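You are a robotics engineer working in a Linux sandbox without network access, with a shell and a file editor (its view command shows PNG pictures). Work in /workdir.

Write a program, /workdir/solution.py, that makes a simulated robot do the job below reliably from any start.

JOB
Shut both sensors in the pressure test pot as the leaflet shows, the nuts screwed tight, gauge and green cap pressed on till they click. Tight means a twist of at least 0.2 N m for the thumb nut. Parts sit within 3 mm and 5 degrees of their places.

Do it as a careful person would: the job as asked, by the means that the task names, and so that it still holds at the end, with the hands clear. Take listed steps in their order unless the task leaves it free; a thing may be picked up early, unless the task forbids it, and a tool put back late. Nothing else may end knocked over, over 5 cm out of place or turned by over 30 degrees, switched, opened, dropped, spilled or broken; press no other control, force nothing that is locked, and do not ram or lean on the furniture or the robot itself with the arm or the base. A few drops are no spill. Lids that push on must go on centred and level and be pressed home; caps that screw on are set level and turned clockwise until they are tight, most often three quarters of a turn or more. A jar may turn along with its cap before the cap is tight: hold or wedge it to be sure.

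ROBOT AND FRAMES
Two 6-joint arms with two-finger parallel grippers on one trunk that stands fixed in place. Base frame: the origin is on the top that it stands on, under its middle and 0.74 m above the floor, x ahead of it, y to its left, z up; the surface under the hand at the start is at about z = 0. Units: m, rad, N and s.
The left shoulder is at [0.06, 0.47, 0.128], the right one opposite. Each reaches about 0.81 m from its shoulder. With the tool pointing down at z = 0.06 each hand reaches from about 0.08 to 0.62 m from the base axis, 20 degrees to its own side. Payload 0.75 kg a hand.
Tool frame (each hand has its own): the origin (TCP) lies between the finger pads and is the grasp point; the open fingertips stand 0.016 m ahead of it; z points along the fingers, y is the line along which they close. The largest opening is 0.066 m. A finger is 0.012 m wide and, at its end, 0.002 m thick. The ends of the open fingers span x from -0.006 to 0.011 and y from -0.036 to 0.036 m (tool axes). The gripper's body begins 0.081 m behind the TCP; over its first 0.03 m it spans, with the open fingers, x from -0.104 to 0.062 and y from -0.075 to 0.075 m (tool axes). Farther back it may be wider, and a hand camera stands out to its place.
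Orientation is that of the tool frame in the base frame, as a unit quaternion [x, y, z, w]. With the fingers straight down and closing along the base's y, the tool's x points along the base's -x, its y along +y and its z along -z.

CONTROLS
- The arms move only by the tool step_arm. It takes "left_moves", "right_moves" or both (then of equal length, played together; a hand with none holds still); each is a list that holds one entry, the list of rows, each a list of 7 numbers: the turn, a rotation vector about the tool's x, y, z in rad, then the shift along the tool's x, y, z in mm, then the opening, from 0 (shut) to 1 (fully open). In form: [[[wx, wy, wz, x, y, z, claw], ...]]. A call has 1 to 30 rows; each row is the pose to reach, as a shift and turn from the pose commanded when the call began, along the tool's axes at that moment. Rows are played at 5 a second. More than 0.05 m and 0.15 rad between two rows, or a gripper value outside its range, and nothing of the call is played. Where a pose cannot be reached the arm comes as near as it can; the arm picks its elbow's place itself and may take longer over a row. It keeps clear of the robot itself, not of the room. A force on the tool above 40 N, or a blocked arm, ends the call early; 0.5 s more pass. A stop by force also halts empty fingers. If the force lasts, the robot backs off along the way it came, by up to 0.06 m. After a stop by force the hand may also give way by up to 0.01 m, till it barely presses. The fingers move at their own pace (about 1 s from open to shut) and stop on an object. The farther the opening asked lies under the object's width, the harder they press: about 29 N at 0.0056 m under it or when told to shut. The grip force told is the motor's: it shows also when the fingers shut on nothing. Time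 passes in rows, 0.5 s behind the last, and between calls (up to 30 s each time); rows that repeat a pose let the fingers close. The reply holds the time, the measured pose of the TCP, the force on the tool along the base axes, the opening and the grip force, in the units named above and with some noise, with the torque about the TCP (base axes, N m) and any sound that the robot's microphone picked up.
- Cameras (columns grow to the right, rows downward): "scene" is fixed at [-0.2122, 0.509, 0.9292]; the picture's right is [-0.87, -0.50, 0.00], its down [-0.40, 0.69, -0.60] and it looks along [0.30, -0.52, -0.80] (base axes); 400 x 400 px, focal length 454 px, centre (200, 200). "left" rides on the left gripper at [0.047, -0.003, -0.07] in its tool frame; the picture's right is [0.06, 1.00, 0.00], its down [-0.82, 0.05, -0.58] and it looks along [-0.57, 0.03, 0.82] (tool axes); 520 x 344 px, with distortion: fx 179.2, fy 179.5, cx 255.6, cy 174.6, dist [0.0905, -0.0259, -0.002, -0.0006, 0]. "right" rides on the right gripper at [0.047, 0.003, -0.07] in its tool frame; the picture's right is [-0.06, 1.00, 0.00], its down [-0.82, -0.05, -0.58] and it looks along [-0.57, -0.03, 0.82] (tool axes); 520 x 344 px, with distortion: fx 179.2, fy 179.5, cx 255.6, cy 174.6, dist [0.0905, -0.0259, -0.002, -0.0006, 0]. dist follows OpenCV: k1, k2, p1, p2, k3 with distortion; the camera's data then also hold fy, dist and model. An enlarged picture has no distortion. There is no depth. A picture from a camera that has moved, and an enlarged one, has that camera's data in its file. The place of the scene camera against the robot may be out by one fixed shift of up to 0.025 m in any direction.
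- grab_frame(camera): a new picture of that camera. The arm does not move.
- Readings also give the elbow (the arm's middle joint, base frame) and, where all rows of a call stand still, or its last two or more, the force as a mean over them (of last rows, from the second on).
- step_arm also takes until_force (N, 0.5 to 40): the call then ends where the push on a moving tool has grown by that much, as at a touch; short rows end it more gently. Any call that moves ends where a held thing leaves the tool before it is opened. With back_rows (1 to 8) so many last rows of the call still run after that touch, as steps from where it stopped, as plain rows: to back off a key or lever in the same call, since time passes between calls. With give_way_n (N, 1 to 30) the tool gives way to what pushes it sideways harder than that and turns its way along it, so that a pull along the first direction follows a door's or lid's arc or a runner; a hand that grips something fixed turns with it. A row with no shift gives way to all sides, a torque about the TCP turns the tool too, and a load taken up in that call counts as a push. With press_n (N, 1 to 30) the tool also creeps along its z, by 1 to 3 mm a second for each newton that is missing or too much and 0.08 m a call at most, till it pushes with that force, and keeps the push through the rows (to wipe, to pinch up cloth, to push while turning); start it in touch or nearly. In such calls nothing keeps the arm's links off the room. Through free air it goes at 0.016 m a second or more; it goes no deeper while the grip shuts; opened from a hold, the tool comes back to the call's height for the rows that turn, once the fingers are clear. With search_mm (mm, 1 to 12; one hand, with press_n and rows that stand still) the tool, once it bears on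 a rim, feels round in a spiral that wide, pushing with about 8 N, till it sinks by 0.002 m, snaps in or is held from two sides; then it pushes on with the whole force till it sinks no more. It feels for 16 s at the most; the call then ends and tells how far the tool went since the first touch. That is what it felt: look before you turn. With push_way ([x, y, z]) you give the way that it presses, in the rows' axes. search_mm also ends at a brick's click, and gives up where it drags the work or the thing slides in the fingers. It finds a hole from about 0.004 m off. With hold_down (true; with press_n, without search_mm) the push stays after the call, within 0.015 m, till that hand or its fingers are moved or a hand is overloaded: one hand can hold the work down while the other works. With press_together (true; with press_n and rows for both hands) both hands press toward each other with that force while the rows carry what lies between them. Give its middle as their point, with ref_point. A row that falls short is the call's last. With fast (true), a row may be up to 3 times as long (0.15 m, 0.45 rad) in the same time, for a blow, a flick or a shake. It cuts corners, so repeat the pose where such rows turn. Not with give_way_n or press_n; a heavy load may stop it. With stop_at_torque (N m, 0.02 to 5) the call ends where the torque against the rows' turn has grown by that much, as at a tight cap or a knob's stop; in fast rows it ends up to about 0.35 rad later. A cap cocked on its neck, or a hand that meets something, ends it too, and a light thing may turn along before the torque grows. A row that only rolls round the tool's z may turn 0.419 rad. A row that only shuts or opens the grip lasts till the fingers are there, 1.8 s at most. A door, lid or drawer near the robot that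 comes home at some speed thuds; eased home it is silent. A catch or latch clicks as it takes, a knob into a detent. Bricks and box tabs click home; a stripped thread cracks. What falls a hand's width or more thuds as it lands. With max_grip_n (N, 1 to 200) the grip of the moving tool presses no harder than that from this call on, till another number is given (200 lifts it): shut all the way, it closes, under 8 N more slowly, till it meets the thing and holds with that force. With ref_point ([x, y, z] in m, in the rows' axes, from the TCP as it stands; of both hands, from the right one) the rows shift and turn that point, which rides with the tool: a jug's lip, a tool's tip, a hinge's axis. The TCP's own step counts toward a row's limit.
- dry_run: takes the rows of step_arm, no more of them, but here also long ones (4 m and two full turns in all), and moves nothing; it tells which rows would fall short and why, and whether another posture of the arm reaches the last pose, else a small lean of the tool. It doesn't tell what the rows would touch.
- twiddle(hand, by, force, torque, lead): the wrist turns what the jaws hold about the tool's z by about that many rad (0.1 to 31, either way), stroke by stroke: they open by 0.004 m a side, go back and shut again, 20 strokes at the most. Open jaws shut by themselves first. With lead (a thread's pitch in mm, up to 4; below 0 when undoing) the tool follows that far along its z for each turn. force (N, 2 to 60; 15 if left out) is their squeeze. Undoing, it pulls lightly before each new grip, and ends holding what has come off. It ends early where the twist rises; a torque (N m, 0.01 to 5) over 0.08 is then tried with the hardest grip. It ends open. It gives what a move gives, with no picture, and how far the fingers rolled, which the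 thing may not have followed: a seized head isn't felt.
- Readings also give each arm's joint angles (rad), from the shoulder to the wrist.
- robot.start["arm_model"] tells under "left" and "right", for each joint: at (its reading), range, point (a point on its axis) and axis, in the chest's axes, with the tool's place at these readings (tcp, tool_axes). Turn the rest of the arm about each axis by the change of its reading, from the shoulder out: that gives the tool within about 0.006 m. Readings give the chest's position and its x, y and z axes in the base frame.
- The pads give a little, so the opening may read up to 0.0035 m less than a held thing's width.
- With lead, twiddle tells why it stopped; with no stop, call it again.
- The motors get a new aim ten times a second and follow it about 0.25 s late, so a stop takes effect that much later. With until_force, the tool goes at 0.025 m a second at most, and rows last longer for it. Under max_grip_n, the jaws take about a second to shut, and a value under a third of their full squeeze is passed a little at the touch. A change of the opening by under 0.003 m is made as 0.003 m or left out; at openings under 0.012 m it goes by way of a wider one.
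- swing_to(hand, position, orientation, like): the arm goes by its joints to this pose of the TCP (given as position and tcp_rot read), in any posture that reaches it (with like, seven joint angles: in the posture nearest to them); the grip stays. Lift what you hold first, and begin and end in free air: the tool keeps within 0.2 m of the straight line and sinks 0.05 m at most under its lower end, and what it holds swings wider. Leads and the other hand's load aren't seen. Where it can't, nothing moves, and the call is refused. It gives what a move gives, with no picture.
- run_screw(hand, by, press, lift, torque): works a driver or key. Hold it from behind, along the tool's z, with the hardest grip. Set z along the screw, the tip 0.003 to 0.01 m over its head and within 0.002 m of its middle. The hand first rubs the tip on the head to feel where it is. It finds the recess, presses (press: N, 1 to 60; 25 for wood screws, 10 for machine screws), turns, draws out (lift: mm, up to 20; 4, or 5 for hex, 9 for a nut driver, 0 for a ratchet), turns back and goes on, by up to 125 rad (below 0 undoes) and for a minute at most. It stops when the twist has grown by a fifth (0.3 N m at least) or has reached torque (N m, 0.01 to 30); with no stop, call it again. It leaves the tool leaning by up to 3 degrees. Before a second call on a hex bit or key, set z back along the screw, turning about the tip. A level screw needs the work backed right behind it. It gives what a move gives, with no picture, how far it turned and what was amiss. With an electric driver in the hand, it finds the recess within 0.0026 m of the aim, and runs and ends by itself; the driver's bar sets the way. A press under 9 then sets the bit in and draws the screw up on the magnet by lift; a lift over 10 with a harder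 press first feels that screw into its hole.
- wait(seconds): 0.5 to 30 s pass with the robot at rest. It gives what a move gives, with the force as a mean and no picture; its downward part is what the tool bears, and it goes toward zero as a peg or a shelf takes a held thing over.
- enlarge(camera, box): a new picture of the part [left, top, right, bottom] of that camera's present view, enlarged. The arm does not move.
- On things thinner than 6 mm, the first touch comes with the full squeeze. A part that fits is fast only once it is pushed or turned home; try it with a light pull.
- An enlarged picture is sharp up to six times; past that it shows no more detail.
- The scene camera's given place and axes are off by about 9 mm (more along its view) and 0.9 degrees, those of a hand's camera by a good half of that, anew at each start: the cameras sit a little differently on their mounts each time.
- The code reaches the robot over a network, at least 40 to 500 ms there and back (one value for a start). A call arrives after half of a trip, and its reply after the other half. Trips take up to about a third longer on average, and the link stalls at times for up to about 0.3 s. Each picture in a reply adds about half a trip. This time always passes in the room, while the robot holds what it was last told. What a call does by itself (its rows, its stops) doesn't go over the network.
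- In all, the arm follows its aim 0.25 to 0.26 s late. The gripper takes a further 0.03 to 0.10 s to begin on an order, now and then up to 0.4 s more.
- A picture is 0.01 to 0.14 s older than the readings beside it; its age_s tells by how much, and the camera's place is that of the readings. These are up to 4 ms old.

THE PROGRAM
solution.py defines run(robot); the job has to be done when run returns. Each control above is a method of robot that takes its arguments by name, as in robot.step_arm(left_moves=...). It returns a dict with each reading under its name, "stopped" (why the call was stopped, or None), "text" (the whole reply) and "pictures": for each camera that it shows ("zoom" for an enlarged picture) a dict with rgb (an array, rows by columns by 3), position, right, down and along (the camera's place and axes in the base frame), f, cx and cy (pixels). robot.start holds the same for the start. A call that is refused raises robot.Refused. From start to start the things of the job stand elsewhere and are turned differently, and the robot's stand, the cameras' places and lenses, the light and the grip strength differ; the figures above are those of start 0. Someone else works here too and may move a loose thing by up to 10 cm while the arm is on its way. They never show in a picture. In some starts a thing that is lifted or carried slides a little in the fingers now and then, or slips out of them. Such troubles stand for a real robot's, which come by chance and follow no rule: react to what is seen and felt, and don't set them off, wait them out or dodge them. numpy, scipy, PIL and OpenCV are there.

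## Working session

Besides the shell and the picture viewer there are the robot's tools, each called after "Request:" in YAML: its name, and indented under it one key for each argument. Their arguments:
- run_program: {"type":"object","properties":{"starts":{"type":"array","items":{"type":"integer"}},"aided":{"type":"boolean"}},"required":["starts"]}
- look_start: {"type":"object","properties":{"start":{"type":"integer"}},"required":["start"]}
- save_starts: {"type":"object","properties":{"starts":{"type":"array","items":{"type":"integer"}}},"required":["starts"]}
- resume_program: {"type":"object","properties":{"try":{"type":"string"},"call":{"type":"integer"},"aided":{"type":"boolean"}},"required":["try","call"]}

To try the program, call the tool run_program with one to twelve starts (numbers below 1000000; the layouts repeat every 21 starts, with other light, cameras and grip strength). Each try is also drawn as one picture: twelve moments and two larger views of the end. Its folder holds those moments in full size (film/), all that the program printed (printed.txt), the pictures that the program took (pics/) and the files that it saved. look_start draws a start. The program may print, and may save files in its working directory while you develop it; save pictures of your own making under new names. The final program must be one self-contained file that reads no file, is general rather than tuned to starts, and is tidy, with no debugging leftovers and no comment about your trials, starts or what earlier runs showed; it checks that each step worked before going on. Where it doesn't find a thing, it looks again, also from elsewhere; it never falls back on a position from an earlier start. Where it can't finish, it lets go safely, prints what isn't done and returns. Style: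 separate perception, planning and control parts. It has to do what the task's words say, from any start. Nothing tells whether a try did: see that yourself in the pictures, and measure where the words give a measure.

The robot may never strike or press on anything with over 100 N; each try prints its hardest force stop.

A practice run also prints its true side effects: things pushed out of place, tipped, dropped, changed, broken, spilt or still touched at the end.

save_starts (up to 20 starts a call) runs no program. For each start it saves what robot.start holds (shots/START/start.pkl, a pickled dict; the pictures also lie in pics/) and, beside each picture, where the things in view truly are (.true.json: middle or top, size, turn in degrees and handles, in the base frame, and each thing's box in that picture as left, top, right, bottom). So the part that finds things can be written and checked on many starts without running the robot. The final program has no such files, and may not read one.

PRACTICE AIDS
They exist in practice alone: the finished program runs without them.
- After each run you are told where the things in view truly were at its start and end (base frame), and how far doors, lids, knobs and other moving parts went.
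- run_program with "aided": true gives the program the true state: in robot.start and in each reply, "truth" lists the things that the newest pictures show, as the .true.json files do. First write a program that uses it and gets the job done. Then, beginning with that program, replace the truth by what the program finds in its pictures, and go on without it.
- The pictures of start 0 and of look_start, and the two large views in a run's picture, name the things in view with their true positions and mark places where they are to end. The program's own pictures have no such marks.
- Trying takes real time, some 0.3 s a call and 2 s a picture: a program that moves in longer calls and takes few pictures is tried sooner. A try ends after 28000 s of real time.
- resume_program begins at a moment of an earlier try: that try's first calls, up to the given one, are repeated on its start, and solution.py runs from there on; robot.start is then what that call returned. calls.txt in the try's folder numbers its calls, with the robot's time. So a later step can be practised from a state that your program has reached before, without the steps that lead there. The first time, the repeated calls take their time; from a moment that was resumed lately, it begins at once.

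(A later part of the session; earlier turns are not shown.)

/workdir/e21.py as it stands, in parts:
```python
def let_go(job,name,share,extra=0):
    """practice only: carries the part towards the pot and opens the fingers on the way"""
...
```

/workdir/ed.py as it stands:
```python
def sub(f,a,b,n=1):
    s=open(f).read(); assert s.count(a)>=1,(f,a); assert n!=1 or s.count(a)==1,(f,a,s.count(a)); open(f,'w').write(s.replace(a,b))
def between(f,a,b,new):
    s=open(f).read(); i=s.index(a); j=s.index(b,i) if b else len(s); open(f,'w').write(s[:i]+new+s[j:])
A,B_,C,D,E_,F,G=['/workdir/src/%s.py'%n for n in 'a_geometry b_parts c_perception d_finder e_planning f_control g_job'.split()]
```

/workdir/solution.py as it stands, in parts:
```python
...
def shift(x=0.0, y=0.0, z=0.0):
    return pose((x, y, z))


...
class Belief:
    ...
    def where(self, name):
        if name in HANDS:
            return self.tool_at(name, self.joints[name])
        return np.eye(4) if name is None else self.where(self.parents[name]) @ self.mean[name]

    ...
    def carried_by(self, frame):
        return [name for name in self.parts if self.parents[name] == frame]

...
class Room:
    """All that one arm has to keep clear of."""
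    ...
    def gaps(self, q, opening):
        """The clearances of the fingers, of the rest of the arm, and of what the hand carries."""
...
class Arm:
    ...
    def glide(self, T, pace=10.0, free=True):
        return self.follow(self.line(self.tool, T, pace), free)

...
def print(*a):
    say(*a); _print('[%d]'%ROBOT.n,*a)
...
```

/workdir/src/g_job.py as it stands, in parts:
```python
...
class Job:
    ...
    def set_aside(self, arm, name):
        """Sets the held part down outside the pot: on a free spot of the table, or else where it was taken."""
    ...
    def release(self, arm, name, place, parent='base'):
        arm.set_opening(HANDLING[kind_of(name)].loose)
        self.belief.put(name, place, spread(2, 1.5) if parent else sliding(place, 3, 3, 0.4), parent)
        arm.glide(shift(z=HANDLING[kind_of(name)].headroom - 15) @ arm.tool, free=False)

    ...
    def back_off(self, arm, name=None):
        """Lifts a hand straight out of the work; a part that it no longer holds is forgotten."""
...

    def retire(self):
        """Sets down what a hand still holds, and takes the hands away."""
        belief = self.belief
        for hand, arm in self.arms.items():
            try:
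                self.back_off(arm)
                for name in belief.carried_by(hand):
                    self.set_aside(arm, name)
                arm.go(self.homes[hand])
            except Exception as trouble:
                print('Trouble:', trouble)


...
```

```bash
cd /workdir && cat src/e_planning.py
```

```text
# ======================================================================
# Planning: grasps, viewpoints and paths that keep clear of everything.
# ======================================================================

DOWN = turn(y=np.pi)
LEVERS = np.array([500, 500, 400, 200, 250, 120])  # mm that the hand may move for a rad of each joint


class Trouble(Exception):
    """A step cannot go on as planned."""


def leaning(T):
    """The cost of a tool's lean from straight down and of the slant of its jaws, for one pose or several."""
    lean = np.degrees(np.arccos(np.clip(-T[..., 2, 2], -1, 1)))
    slant = np.degrees(np.arcsin(np.clip(T[..., 2, 1], -1, 1)))
    return np.where((lean > 62) | (abs(slant) > 25), np.inf, (np.maximum(0, lean - 45) / 8) ** 2 + (slant / 12) ** 2)


def worst_of(costs):
    """The highest of some costs; none is worked out after one that is infinite."""
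    worst = 0.0
    for cost in costs:
        worst = max(worst, cost)
        if worst == np.inf:
            break
    return worst


class Room:
    """All that one arm has to keep clear of."""

    FAR = 40.0

    def __init__(self, belief, hand, ignore=(), reserved=()):
        self.belief, self.hand, self.chain = belief, hand, belief.chains[hand]
        carried = belief.carried_by(hand)
        self.load = [(belief.mean[name], belief.parts[name]) for name in carried]
        self.things = [(belief.where(name), shape) for name, shape in belief.parts.items()
                       if name not in carried and name not in ignore] + belief.clutter
        self.robot = MAST + list(reserved)
        if other_than(hand) not in ignore:
            self.robot += belief.arm_bodies(other_than(hand))
        self.pedestal = belief.limbs(hand, self.chain.home)[0]
        self.foot = pose(self.chain.shoulder * (1, 1, 0)), ARM_FOOT
        self.costs, self.passed = {}, {}

    def gap(self, T, shape, bodies):
        gap = min(self.FAR, apply(T, shape.points)[:, 2].min())
        for B, body in bodies:
            gap = gap_between(T, shape, B, body, gap)
        return gap

    def gaps(self, q, opening):
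        """The clearances of the fingers, of the rest of the arm, and of what the hand carries."""
        T, bodies = self.belief.tool_at(self.hand, q), self.things + self.robot
        fingers, palm = gripper(round(opening))
        _, upper_arm, forearm = self.belief.limbs(self.hand, q)
        own = [self.pedestal, upper_arm]
        read = self.chain.forward(q)[0]
        tips, body = (gap_between(read, shape, *self.foot, self.gap(T, shape, bodies + own))
                      for shape in (fingers, palm))
        load = min([self.FAR] + [self.gap(T @ held, shape, bodies + own + [self.foot]) for held, shape in self.load])
        return np.array([tips, min(body, self.gap(*forearm, bodies)), load])

    def strain(self, q):
        """How awkward a posture is: near a joint's limit, stretched out, or with a straight wrist."""
        wrist = self.chain.forward(q)[2][4]
        stretch = length(wrist - self.chain.shoulder)
        margin = min(self.chain.margin(q), q[4] * np.sign(self.chain.home[4]) - 0.25)
        if margin < 0.1 or stretch > 597:
            return np.inf
        return max(0.0, 0.45 - margin) * 6 + (max(0.0, stretch - 530) / 35) ** 2

    def cost(self, T, opening, low, high, daring=0.0, way=UP):
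        """How bad it is to work between these heights over T; `daring` takes from the clearances that are due."""
        key = T.tobytes(), opening, low, high, daring
        if key not in self.costs:
            cramps = (self.cramp(pose(height * way) @ T, opening, daring)
                      for height in np.linspace(low, high, 2 + int(high - low) // 60))
            self.costs[key] = leaning(T) + (worst_of(cramps) if leaning(T) < np.inf else 0.0)
        return self.costs[key]

    def cramp(self, T, opening, daring):
        """How strained and hemmed in the arm is with the tool at T."""
        q = self.belief.joints_for(self.hand, T)
        if q is None or self.strain(q) == np.inf:
            return np.inf
        fingers, arm, _ = self.gaps(q, opening)
        if fingers < 0.3 - daring or arm < 3 - daring:
            return np.inf
        return self.strain(q) + max(0.0, 3 - fingers) + (max(0.0, 25 - arm) / 9) ** 2

    def sweep(self, T, opening, rise):
        """The widest span of the wrist's roll through which the hand is clear at T, and the strain over T."""
        q, raised = (self.belief.joints_for(self.hand, shift(z=height) @ T) for height in (0, rise))
        if q is None or raised is None:
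            return 0.0, 0.0, np.inf
        rolls = np.linspace(-2.7, 2.7, 19)
        clear = [np.all(self.gaps(self.chain.rolled(q, roll), opening)[:2] > (0.3, 12)) for roll in rolls]
        spans = [rolls[list(span)] for free, span in itertools.groupby(range(len(rolls)), clear.__getitem__) if free]
        widest = max(spans, key=len, default=[0.0])
        return widest[0], widest[-1], max(self.strain(self.chain.rolled(posture, 0.0)) for posture in (q, raised))

    def gaps_along(self, path, opening):
        """The clearances all along a path, in an order that finds a narrow place early."""
        for a, b in zip(path, path[1:]):
            count = int(np.abs(b - a) @ LEVERS / 18) + 1
            for k in sorted(range(1, count + 1), key=lambda k: -(k & -k)):
                q = a + (b - a) * k / count
                if (q.tobytes(), opening) not in self.passed:
                    self.passed[q.tobytes(), opening] = self.gaps(q, opening)
                yield self.passed[q.tobytes(), opening]

    def is_clear(self, path, opening, needed):
        return all(np.all(gaps >= needed) for gaps in self.gaps_along(path, opening))

    def exposure(self, path, opening):
        """The cost of a path's length, and of how long and how closely it runs by things."""
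        return sum(15 + (np.maximum(0, 24 - gaps) ** 2).sum() for gaps in self.gaps_along(path, opening))

    def raised(self, q, height):
        """The posture with the tool lifted to this height, and drawn in as far as that takes."""
        T = self.belief.tool_at(self.hand, q)
        inward = unit((self.chain.shoulder - T[:3, 3]) * (1, 1, 0))
        for back in range(0, 200, 20):
            lifted = self.belief.joints_for(self.hand, pose(max(0, height - T[2, 3]) * UP + back * inward) @ T, q)
            if lifted is not None and self.strain(lifted) < 3:
                return lifted
        return q

    def arches(self, start, goal):
        """Joint paths that go up, across and down, the low ones first."""
        lowest = min(self.belief.tool_at(self.hand, q)[2, 3] for q in (start, goal))
        return [[start, self.raised(start, lowest + rise), self.raised(goal, lowest + rise), goal]
                for rise in (0, 30, 60, 90, 120, 160, 200, 250)]

    def detour(self, start, goal, is_clear):
        """Grows a tree of clear paths from each end until the two meet. Gives the joined path, or None."""
        rng, trees = np.random.default_rng(0), ([[start]], [[goal]])
        for number in range(1500):
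            tree, facing = trees[number % 2], trees[1 - number % 2]
            aim = rng.normal(start + (goal - start) * rng.uniform(0, 1, 6), 0.5)
            path = min(tree, key=lambda path: length((aim - path[-1]) * LEVERS))
            q = path[-1] + (aim - path[-1]) * min(1.0, rng.uniform(20, 150) / length((aim - path[-1]) * LEVERS))
            if self.strain(q) < 3 and is_clear([path[-1], q]):
                tree.append(path + [q])
                rest = min(facing, key=lambda path: length((q - path[-1]) * LEVERS))
                if is_clear([q, rest[-1]]):
                    return straightened((tree[-1] + rest[::-1])[::(-1) ** number], is_clear)
        return None

    def route(self, goal, opening):
        """Joint waypoints of a clear way to the goal, with as wide a margin as can be had."""
        start = self.belief.joints[self.hand]
        if self.gaps(goal, opening).min() < 0:
            raise Trouble('the %s hand has no room where it has to go' % self.hand)
        ends, arches = np.minimum(self.gaps(start, opening), self.gaps(goal, opening)), self.arches(start, goal)
        for margin in (24, 14, 7, 3, 0):
            is_clear = functools.partial(self.is_clear, opening=opening, needed=np.minimum(margin, ends - 2))
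            paths = itertools.islice(filter(is_clear, arches), 1 if ends.min() > 24 else 4)
            path = (min(paths, key=lambda path: self.exposure(path, opening), default=None)
                    or margin < 10 and self.detour(start, goal, is_clear))
            if path:
                return path[1:]
        raise Trouble('the %s hand has no clear way' % self.hand)

    def viewpoint(self, target, distances, elevations, turns=(0, 20, -20, 40, -40)):
        """A free posture from which the hand's camera sees the target; the first choices are preferred."""
        heading = bearing(target - self.chain.shoulder)
        eye = self.belief.mean[self.hand + ' camera'][:3, 3]
        choices = sorted(itertools.product(*map(enumerate, (distances, elevations, turns))),
                         key=lambda choice: sum(rank for rank, _ in choice))
        for (_, distance), (_, elevation), (_, swing) in choices:
            way = heading + swing * DEG
            sight = compass(way) * np.cos(elevation * DEG) - UP * np.sin(elevation * DEG)
            T = pose(target - distance * sight) @ turn(z=way) @ DOWN @ turn(y=(elevation - 72) * DEG) @ pose(-eye)
            q = self.belief.joints_for(self.hand, T)
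            if q is not None and self.strain(q) < 1 and self.gaps(q, OPEN).min() >= 30:
                return q
        return None


def straightened(path, is_clear):
    """The path without the waypoints that it can do without."""
    if len(path) < 3:
        return path
    last = next(k for k in range(len(path) - 1, 0, -1) if k == 1 or is_clear([path[0], path[k]]))
    return path[:1] + straightened(path[last:], is_clear)


def way_back(chain, T):
    """The tool's way from T, for each mm of height: up between the pads, or along the fingers where the arm's foot
    overhangs."""
    overhung = length((T[:3, 3] - chain.shoulder)[:2]) < 155 and T[2, 2] < -0.5
    way = T[:3, 2] if overhung else UP - T[2, 1] * T[:3, 1]
    return way / way[2] if abs(way[2]) > 0.1 else UP


def way_out(belief, name):
    """The shifts that lift a gripped part. From under the rim of the arm's foot it is first drawn out."""
    hand = belief.parents[name]
    chain, T = belief.chains[hand], belief.where(name)
    spokes = (apply(T, belief.parts[name].points) - chain.shoulder) * (1, 1, 0)
    depth = ARM_FOOT.high[0] - np.linalg.norm(spokes, axis=1).min()
    way = way_back(chain, belief.where(hand))
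    return [9 * UP + depth * unit(spokes.mean(axis=0)), 23 * way] if depth > 0 else [32 * way]


def fingers_down(way, lean):
    """The tool's pose with its fingertips at the origin, turned and leaning by so many degrees."""
    return turn(z=way * DEG) @ DOWN @ turn(y=lean * DEG) @ pose(-FINGERTIP)


class Handling:
    """How a kind of part is taken: the fingertips go to one of `points`, best the first, and close along one of
    `bearings`. The part looks the same `folds` times in a turn."""

    def __init__(self, width, points, bearings=(0, 180), leans=(0, 15, -15, 22, -22, 30, -30, 38, -38, 43), folds=24,
                 spare=14.0, slack=8.0, headroom=55.0):
        self.width, self.folds, self.headroom = width, folds, headroom
        self.opening, self.loose = min(OPEN, width + spare), width + min(spare, slack)
        self.styles = sorted(
            (((lean / 15) ** 2 * 0.5 + (abs(wrap(way, 180)) / 15 if folds == 2 else 0)
              + length(np.subtract(point, points[0])) / 10, shift(*point) @ fingers_down(way, lean))
             for point, way, lean in itertools.product(points, bearings, leans)), key=lambda style: style[0])
        self.toppled_styles, self.rests = self.styles, [0]

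    def when_toppled(self, cores, depth, steepest, rests, bearings=(0,)):
        """A toppled part is taken from any side up to `steepest` from its top, with the fingertips `depth` beyond
        one of its `cores`. It can be set down tilted by any of `rests`."""
        self.rests = rests
        grips = itertools.product(cores, bearings, np.arange(-steepest, steepest + 1, 7.5), (depth, depth / 5))
        self.toppled_styles = sorted(
            ((2.0 * (beyond < depth) + abs(lean) / 60, shift(*core) @ fingers_down(way, lean) @ shift(z=beyond))
             for core, way, lean, beyond in grips), key=lambda style: style[0])
        return self

    def spins(self):
        return np.array([turn(z=2 * np.pi * k / self.folds) for k in range(self.folds)])


HANDLING = {
    'base': Handling(6.0, [RODS[0] + 50 * UP], range(0, 360, 30), (0,), folds=1, headroom=110),
    'lower seal': Handling(7.0, [(0, 49, 2.0)], leans=(-9,), folds=36),
    'cradle': Handling(7.2, [(x, 0, 14.5) for x in (0, 7, 14, 21)], leans=(0, 3, -3, 8, -8, 17, -17), folds=2,
                       spare=7.5, slack=5),
    'sensor': Handling(8.5, [(0, 0, 51)], (0, 180, 20, 200, -20, 160, 45, 225, -45, 135), folds=2, slack=4)
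    .when_toppled([(0, 0, 44), (0, 0, 52)], 3, 90, [0, 90], range(0, 180, 30)),
    'barrel': Handling(4.7, [(0, 47.65, 72)]).when_toppled([(0, 47.65, 82)], 3, 60, [0], (0, 180)),
    'upper seal': Handling(8.6, [(0, 49.7, 3.0)], leans=(0, 10, -10)),
    'lid': Handling(21.8, [(0, 0, 19)], range(0, 120, 20), folds=3),
    'nut': Handling(24.7, [(0, 0, 5)], [0]).when_toppled([(0, 0, 10)], 5, 180, [0, 90]),
    'gauge': Handling(49.8, [(0, 0, 25)], [0]).when_toppled([(0, 0, 31.5)], 7, 180, [44.4, 90]),
    'cap': Handling(13.4, [(0, 0, 7)], [0], (15, 20, -25, -30, 30, -35, 45, -45, -55), folds=36)
    .when_toppled([(0, 0, 8.5)], 3, 180, [0, 90]),
}


class Seat:
    """A part's place in the pot's frame. It comes down from `rise` above it, may first touch at `rim`,
    and goes without force as far as `drop`. Let go, it stays at `rest`. If it cannot be felt to go in,
    it is enough that it is `centred` so closely."""

    def __init__(self, place, rise, rim, drop=0.0, rest=0.0, clicks=False, tipped=0.0, centred=0.0):
        self.place, self.rise, self.rim, self.drop, self.rest = place, rise, rim, drop, rest
        self.clicks, self.tipped, self.centred = clicks, tipped, centred
        self.lowest = 0.0 if clicks else drop + 0.5

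    def tipping(self, grasp):
        """How the part is tipped about the fingertips as it comes down: its far side hangs lower."""
        grip = apply(grasp, FINGERTIP) * (1, 1, 0)
        return pose(grip) @ turn(*np.cross(unit(grip), UP) * self.tipped * DEG) @ pose(-grip)


NUTS = ['nut 1', 'nut 2', 'nut 3']
SEATS = {
    'lower seal': Seat(shift(z=14), 128, 12, 11.2, tipped=4.5),
    'cradle': Seat(shift(z=26), 116, 3),
    'sensor 1': Seat(shift(y=SLOT, z=33), 109, 13),
    'sensor 2': Seat(shift(y=-SLOT, z=33), 109, 13),
    'barrel': Seat(shift(z=20), 122, 6),
    'upper seal': Seat(shift(z=104.3), 38, 5.9, 3.8, centred=0.7),
    'lid': Seat(shift(z=107.8), 35, 16.2),
    **{name: Seat(shift(*rod[:2], 121.0), 28, 9.0, 5.8, 6.0) for name, rod in zip(NUTS, RODS)},
    'gauge': Seat(shift(z=132.0), 35, 10.8, 1.8, clicks=True),
    'cap': Seat(shift(*INLET[:2], 24.1), 25, 11, 7.5, clicks=True),
}
ON_TABLE = Seat(np.eye(4), 30, 0)
UNSTEADY = ('sensor', 'gauge')


def rooms_for(belief, name):
    """What each hand has to keep clear of when it takes this part, once the other hand has made way."""
    return [Room(belief, hand, ignore=(name, other_than(hand))) for hand in HANDS]


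def plan_transfer(rooms, name, source, place, seat, daring=0.0):
    """The best hand, its pose against the part, and the part's pose at its place; or None."""
    handling = HANDLING[kind_of(name)]
    styles = handling.styles if is_upright(source) and is_upright(place) else handling.toppled_styles
    spins, best, lowest = handling.spins(), None, np.inf

    def taking(room, style):
        return [room.cost(T, handling.opening, 0, handling.headroom, daring, way_back(room.chain, T))
                for T in source @ spins @ style]

    def putting(room, style):
        return [room.cost(T, handling.loose, seat.lowest, seat.rise)
                for T in place @ spins @ seat.tipping(style) @ style]

    for room, (awkwardness, style) in itertools.product(rooms, styles):
        if (awkwardness + sum(leaning(T @ spins @ style).min() for T in (source, place)) >= lowest
                or awkwardness + min((taking if seat is ON_TABLE else putting)(room, style)) >= lowest):
            continue
        ends = zip(spins, taking(room, style)), zip(spins, putting(room, style))
        for (first, cost), (last, more) in itertools.product(*ends):
            roll = wrap(bearing((place @ last)[:3, 0]) - bearing((source @ first)[:3, 0]))
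            total = awkwardness + cost + more + 0.1 * abs(roll)
            if total < lowest:
                best, lowest = (room.hand, first @ style, place @ last @ inverse(first)), total
    return best


def has_room(belief, name, T, margin):
    """Whether the part at T would be this far from the mast and from all else on the table."""
    others = [(belief.where(other), shape) for other, shape in belief.parts.items() if other != name]
    return all(gap_between(T, belief.parts[name], *body, margin) >= margin for body in MAST + belief.clutter + others)


def table_spots(belief, name, tilt):
    """Free poses on the table for a part tilted by so many degrees: close by, or near the pot."""
    T, shape = belief.where(name), belief.parts[name]
    rest = turn(x=tilt * DEG) @ pose(-shape.middle)
    rest = shift(z=-apply(rest, shape.points)[:, 2].min()) @ rest
    here = shift(*T[:2, 3]) @ turn(z=bearing(T[:3, 0])) @ rest
    close = [pose(far * compass(way * DEG)) @ here for far in (18, 28, 40) for way in range(0, 360, 30)
             if belief.parents[name] is None and not tilt and is_upright(T)]
    yaws = range(0, 360, 45) if tilt else (0, 90, 45, 135) if HANDLING[kind_of(name)].folds == 2 else (0,)
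    rng = np.random.default_rng(0)
    grid = sorted(itertools.product(range(100, 380, 35), range(-315, 350, 35), yaws),
                  key=lambda spot: length(np.subtract(spot[:2], (220, 0))) + rng.uniform(0, 150))
    grid = [shift(x, y) @ turn(z=yaw * DEG) @ rest for x, y, yaw in grid if length(T[:2, 3] - (x, y)) > 30]
    for spots, margin in ((close, 5), (grid, 50), (grid, 20)):
        yield from itertools.islice((spot for spot in spots if has_room(belief, name, spot, margin)), 24)


def stopovers(belief, name, place, seat):
    """Poses on the table from which a part can be brought to its place; for a toppled one, then any free pose."""
    rooms, T = rooms_for(belief, name), belief.where(name)
    tilts = [tilt for tilt in HANDLING[kind_of(name)].rests if abs(tilt - tilt_of(T) / DEG) < 115]
    for tilt in tilts:
        yield from itertools.islice((spot for spot in table_spots(belief, name, tilt)
                                     if plan_transfer(rooms, name, spot, place, seat)), 12)
    for tilt in [] if is_upright(T) else tilts:
        yield from itertools.islice(table_spots(belief, name, tilt), 12)


def plan_relay(belief, name, place, seat, daring=0.0):
    """A transfer to a spot on the table from which the part can be brought to its place; or None."""
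    transfer = functools.partial(plan_transfer, rooms_for(belief, name), name, belief.where(name))
    if transfer(belief.where(name), ON_TABLE, daring) is None:
        return None
    return next(filter(None, (transfer(T, ON_TABLE, daring) for T in stopovers(belief, name, place, seat))), None)


def plan_fetching(belief, name, place, seat):
    """A transfer of a part to its place or else to a stopover, as little daring as can be; and whether it is direct.
    A part that would not stand firmly on the table goes there only as the last resort."""
    choices = [(relayed, daring) for daring in (0.0, 3.0, 7.0) for relayed in (False, True)]
    for relayed, daring in sorted(choices) if kind_of(name) in UNSTEADY else choices:
        plan = (plan_relay(belief, name, place, seat, daring) if relayed
                else plan_transfer(rooms_for(belief, name), name, belief.where(name), place, seat, daring))
        if plan is not None:
            return plan, not relayed
    raise Trouble('no hand can bring the %s to its place' % name)


def plan_parking(belief, name, place, seat):
    """A pose on the table for a held part, from which it can be brought to its place; or None."""
    poses = (plan_placing(belief, name, spot, ON_TABLE) for spot in stopovers(belief, name, place, seat))
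    return next((T for T in poses if T is not None), None)


def plan_placing(belief, name, place, seat):
    """The best pose at its place for a part as it sits in the hand; or None."""
    handling, hand = HANDLING[kind_of(name)], belief.parents[name]
    room, grasp = Room(belief, hand, ignore=(other_than(hand),)), inverse(belief.mean[name])
    poses = [place @ spin for spin in handling.spins()]
    costs = [room.cost(T @ seat.tipping(grasp) @ grasp, handling.loose, seat.lowest, seat.rise, daring=3.0)
             + 2 * (T is not poses[0]) for T in poses]
    return poses[np.argmin(costs)] if min(costs) < np.inf else None


def plan_tamping(belief, name, daring=0.0):
    """The best hand and its pose in the pot's frame to press a ring down, near the ring's highest side; or None."""
    seat, base = SEATS[name], belief.where('base')
    highest, top = bearing(-belief.between('base', name)[:3, 2]), SHAPES[name].high[2] + 1.5
    styles = sorted(((aside / 15) ** 2 + (lean / 20) ** 2, aside, way, lean) for aside, way, lean in itertools.product(
        range(-50, 51, 10), range(0, 360, 45), range(-40, 41, 10)))
    best, lowest = None, np.inf
    for room in rooms_for(belief, name):
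        for awkwardness, aside, way, lean in styles:
            if awkwardness >= lowest:
                break
            T = (seat.place @ turn(z=highest + aside * DEG) @ shift(49.5 + 2.5 * abs(np.cos(way * DEG)), 0, top)
                 @ fingers_down(way, lean))
            total = awkwardness + room.cost(base @ T, 0, 0, seat.rise, daring)
            if total < lowest:
                best, lowest = (room.hand, T), total
    return best
```

```bash
cd /workdir && cat > t73.py <<'EOF'
from ed import *
sub(G, '''    def retire(self):
        """Sets down what a hand still holds, and takes the hands away."""
        belief = self.belief
        for hand, arm in self.arms.items():
            try:
                self.back_off(arm)
                for name in belief.carried_by(hand):
                    self.set_aside(arm, name)
''', '''    def let_go(self, arm, name):
        """Sets a held part aside; failing that, lowers it on to what is below and opens the fingers there."""
        belief = self.belief
        try:
            self.set_aside(arm, name)
        except (Trouble, self.robot.Refused) as trouble:
            print('Trouble:', trouble)
        if name not in belief.carried_by(arm.hand):
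            return
        for _ in range(20):
            gap = Room(belief, arm.hand).gaps(arm.joints, arm.width).min()
            if gap < 3 or arm.bears:
                break
            arm.glide(shift(z=1 - gap) @ arm.tool, 4.0, free=False)
        self.release(arm, name, belief.where(name), None)

    def retire(self):
        """Sets down what a hand still holds, and takes the hands away."""
        for hand, arm in self.arms.items():
            try:
                self.back_off(arm)
                for name in self.belief.carried_by(hand):
                    self.let_go(arm, name)
''')
EOF
python3 t73.py && tail -50 src/g_job.py | head -40 && cat src/*.py > solution.py && python3 -c "import solution" && cp -r src old/src_058 && cp solution.py old/sol_058.py; head -30 solution.py; grep -n "open(\|pickle\|truth\|debug" solution.py
```

```text
        """Seeks the pot anew if it is not where it was; what is in it goes along."""
        belief = self.belief
        if self.beholds('base'):
            return
        T = belief.where('base')
        contents = {name: belief.parts.pop(name) for name in belief.carried_by('base')}
        del belief.parts['base']
        try:
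            self.search(['base'], T[:2, 3])
        finally:
            belief.parts.update(contents)
            if 'base' not in belief.parts:
                belief.put('base', T, spread((0.2, 0.2, 5), (8, 8, 0.4)))

    def let_go(self, arm, name):
        """Sets a held part aside; failing that, lowers it on to what is below and opens the fingers there."""
        belief = self.belief
        try:
            self.set_aside(arm, name)
        except (Trouble, self.robot.Refused) as trouble:
            print('Trouble:', trouble)
        if name not in belief.carried_by(arm.hand):
            return
        for _ in range(20):
            gap = Room(belief, arm.hand).gaps(arm.joints, arm.width).min()
            if gap < 3 or arm.bears:
                break
            arm.glide(shift(z=1 - gap) @ arm.tool, 4.0, free=False)
        self.release(arm, name, belief.where(name), None)

    def retire(self):
        """Sets down what a hand still holds, and takes the hands away."""
        for hand, arm in self.arms.items():
            try:
                self.back_off(arm)
                for name in self.belief.carried_by(hand):
                    self.let_go(arm, name)
                arm.go(self.homes[hand])
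            except Exception as trouble:
                print('Trouble:', trouble)
import functools
import itertools

import cv2
import numpy as np
from scipy.spatial.transform import Rotation

# ======================================================================
# Geometry. Lengths are in mm, poses are 4 x 4 matrices.
# ======================================================================

DEG = np.pi / 180
UP = np.array([0.0, 0.0, 1.0])


def pose(position=(0, 0, 0), rotation=None):
    T = np.eye(4)
    T[:3, 3] = position
    if rotation is not None:
        T[:3, :3] = rotation
    return T


def shift(x=0.0, y=0.0, z=0.0):
    return pose((x, y, z))


def turn(x=0.0, y=0.0, z=0.0):
    """The pose that only turns, by this rotation vector."""
    return pose(rotation=cv2.Rodrigues(np.array([x, y, z], float))[0])
```

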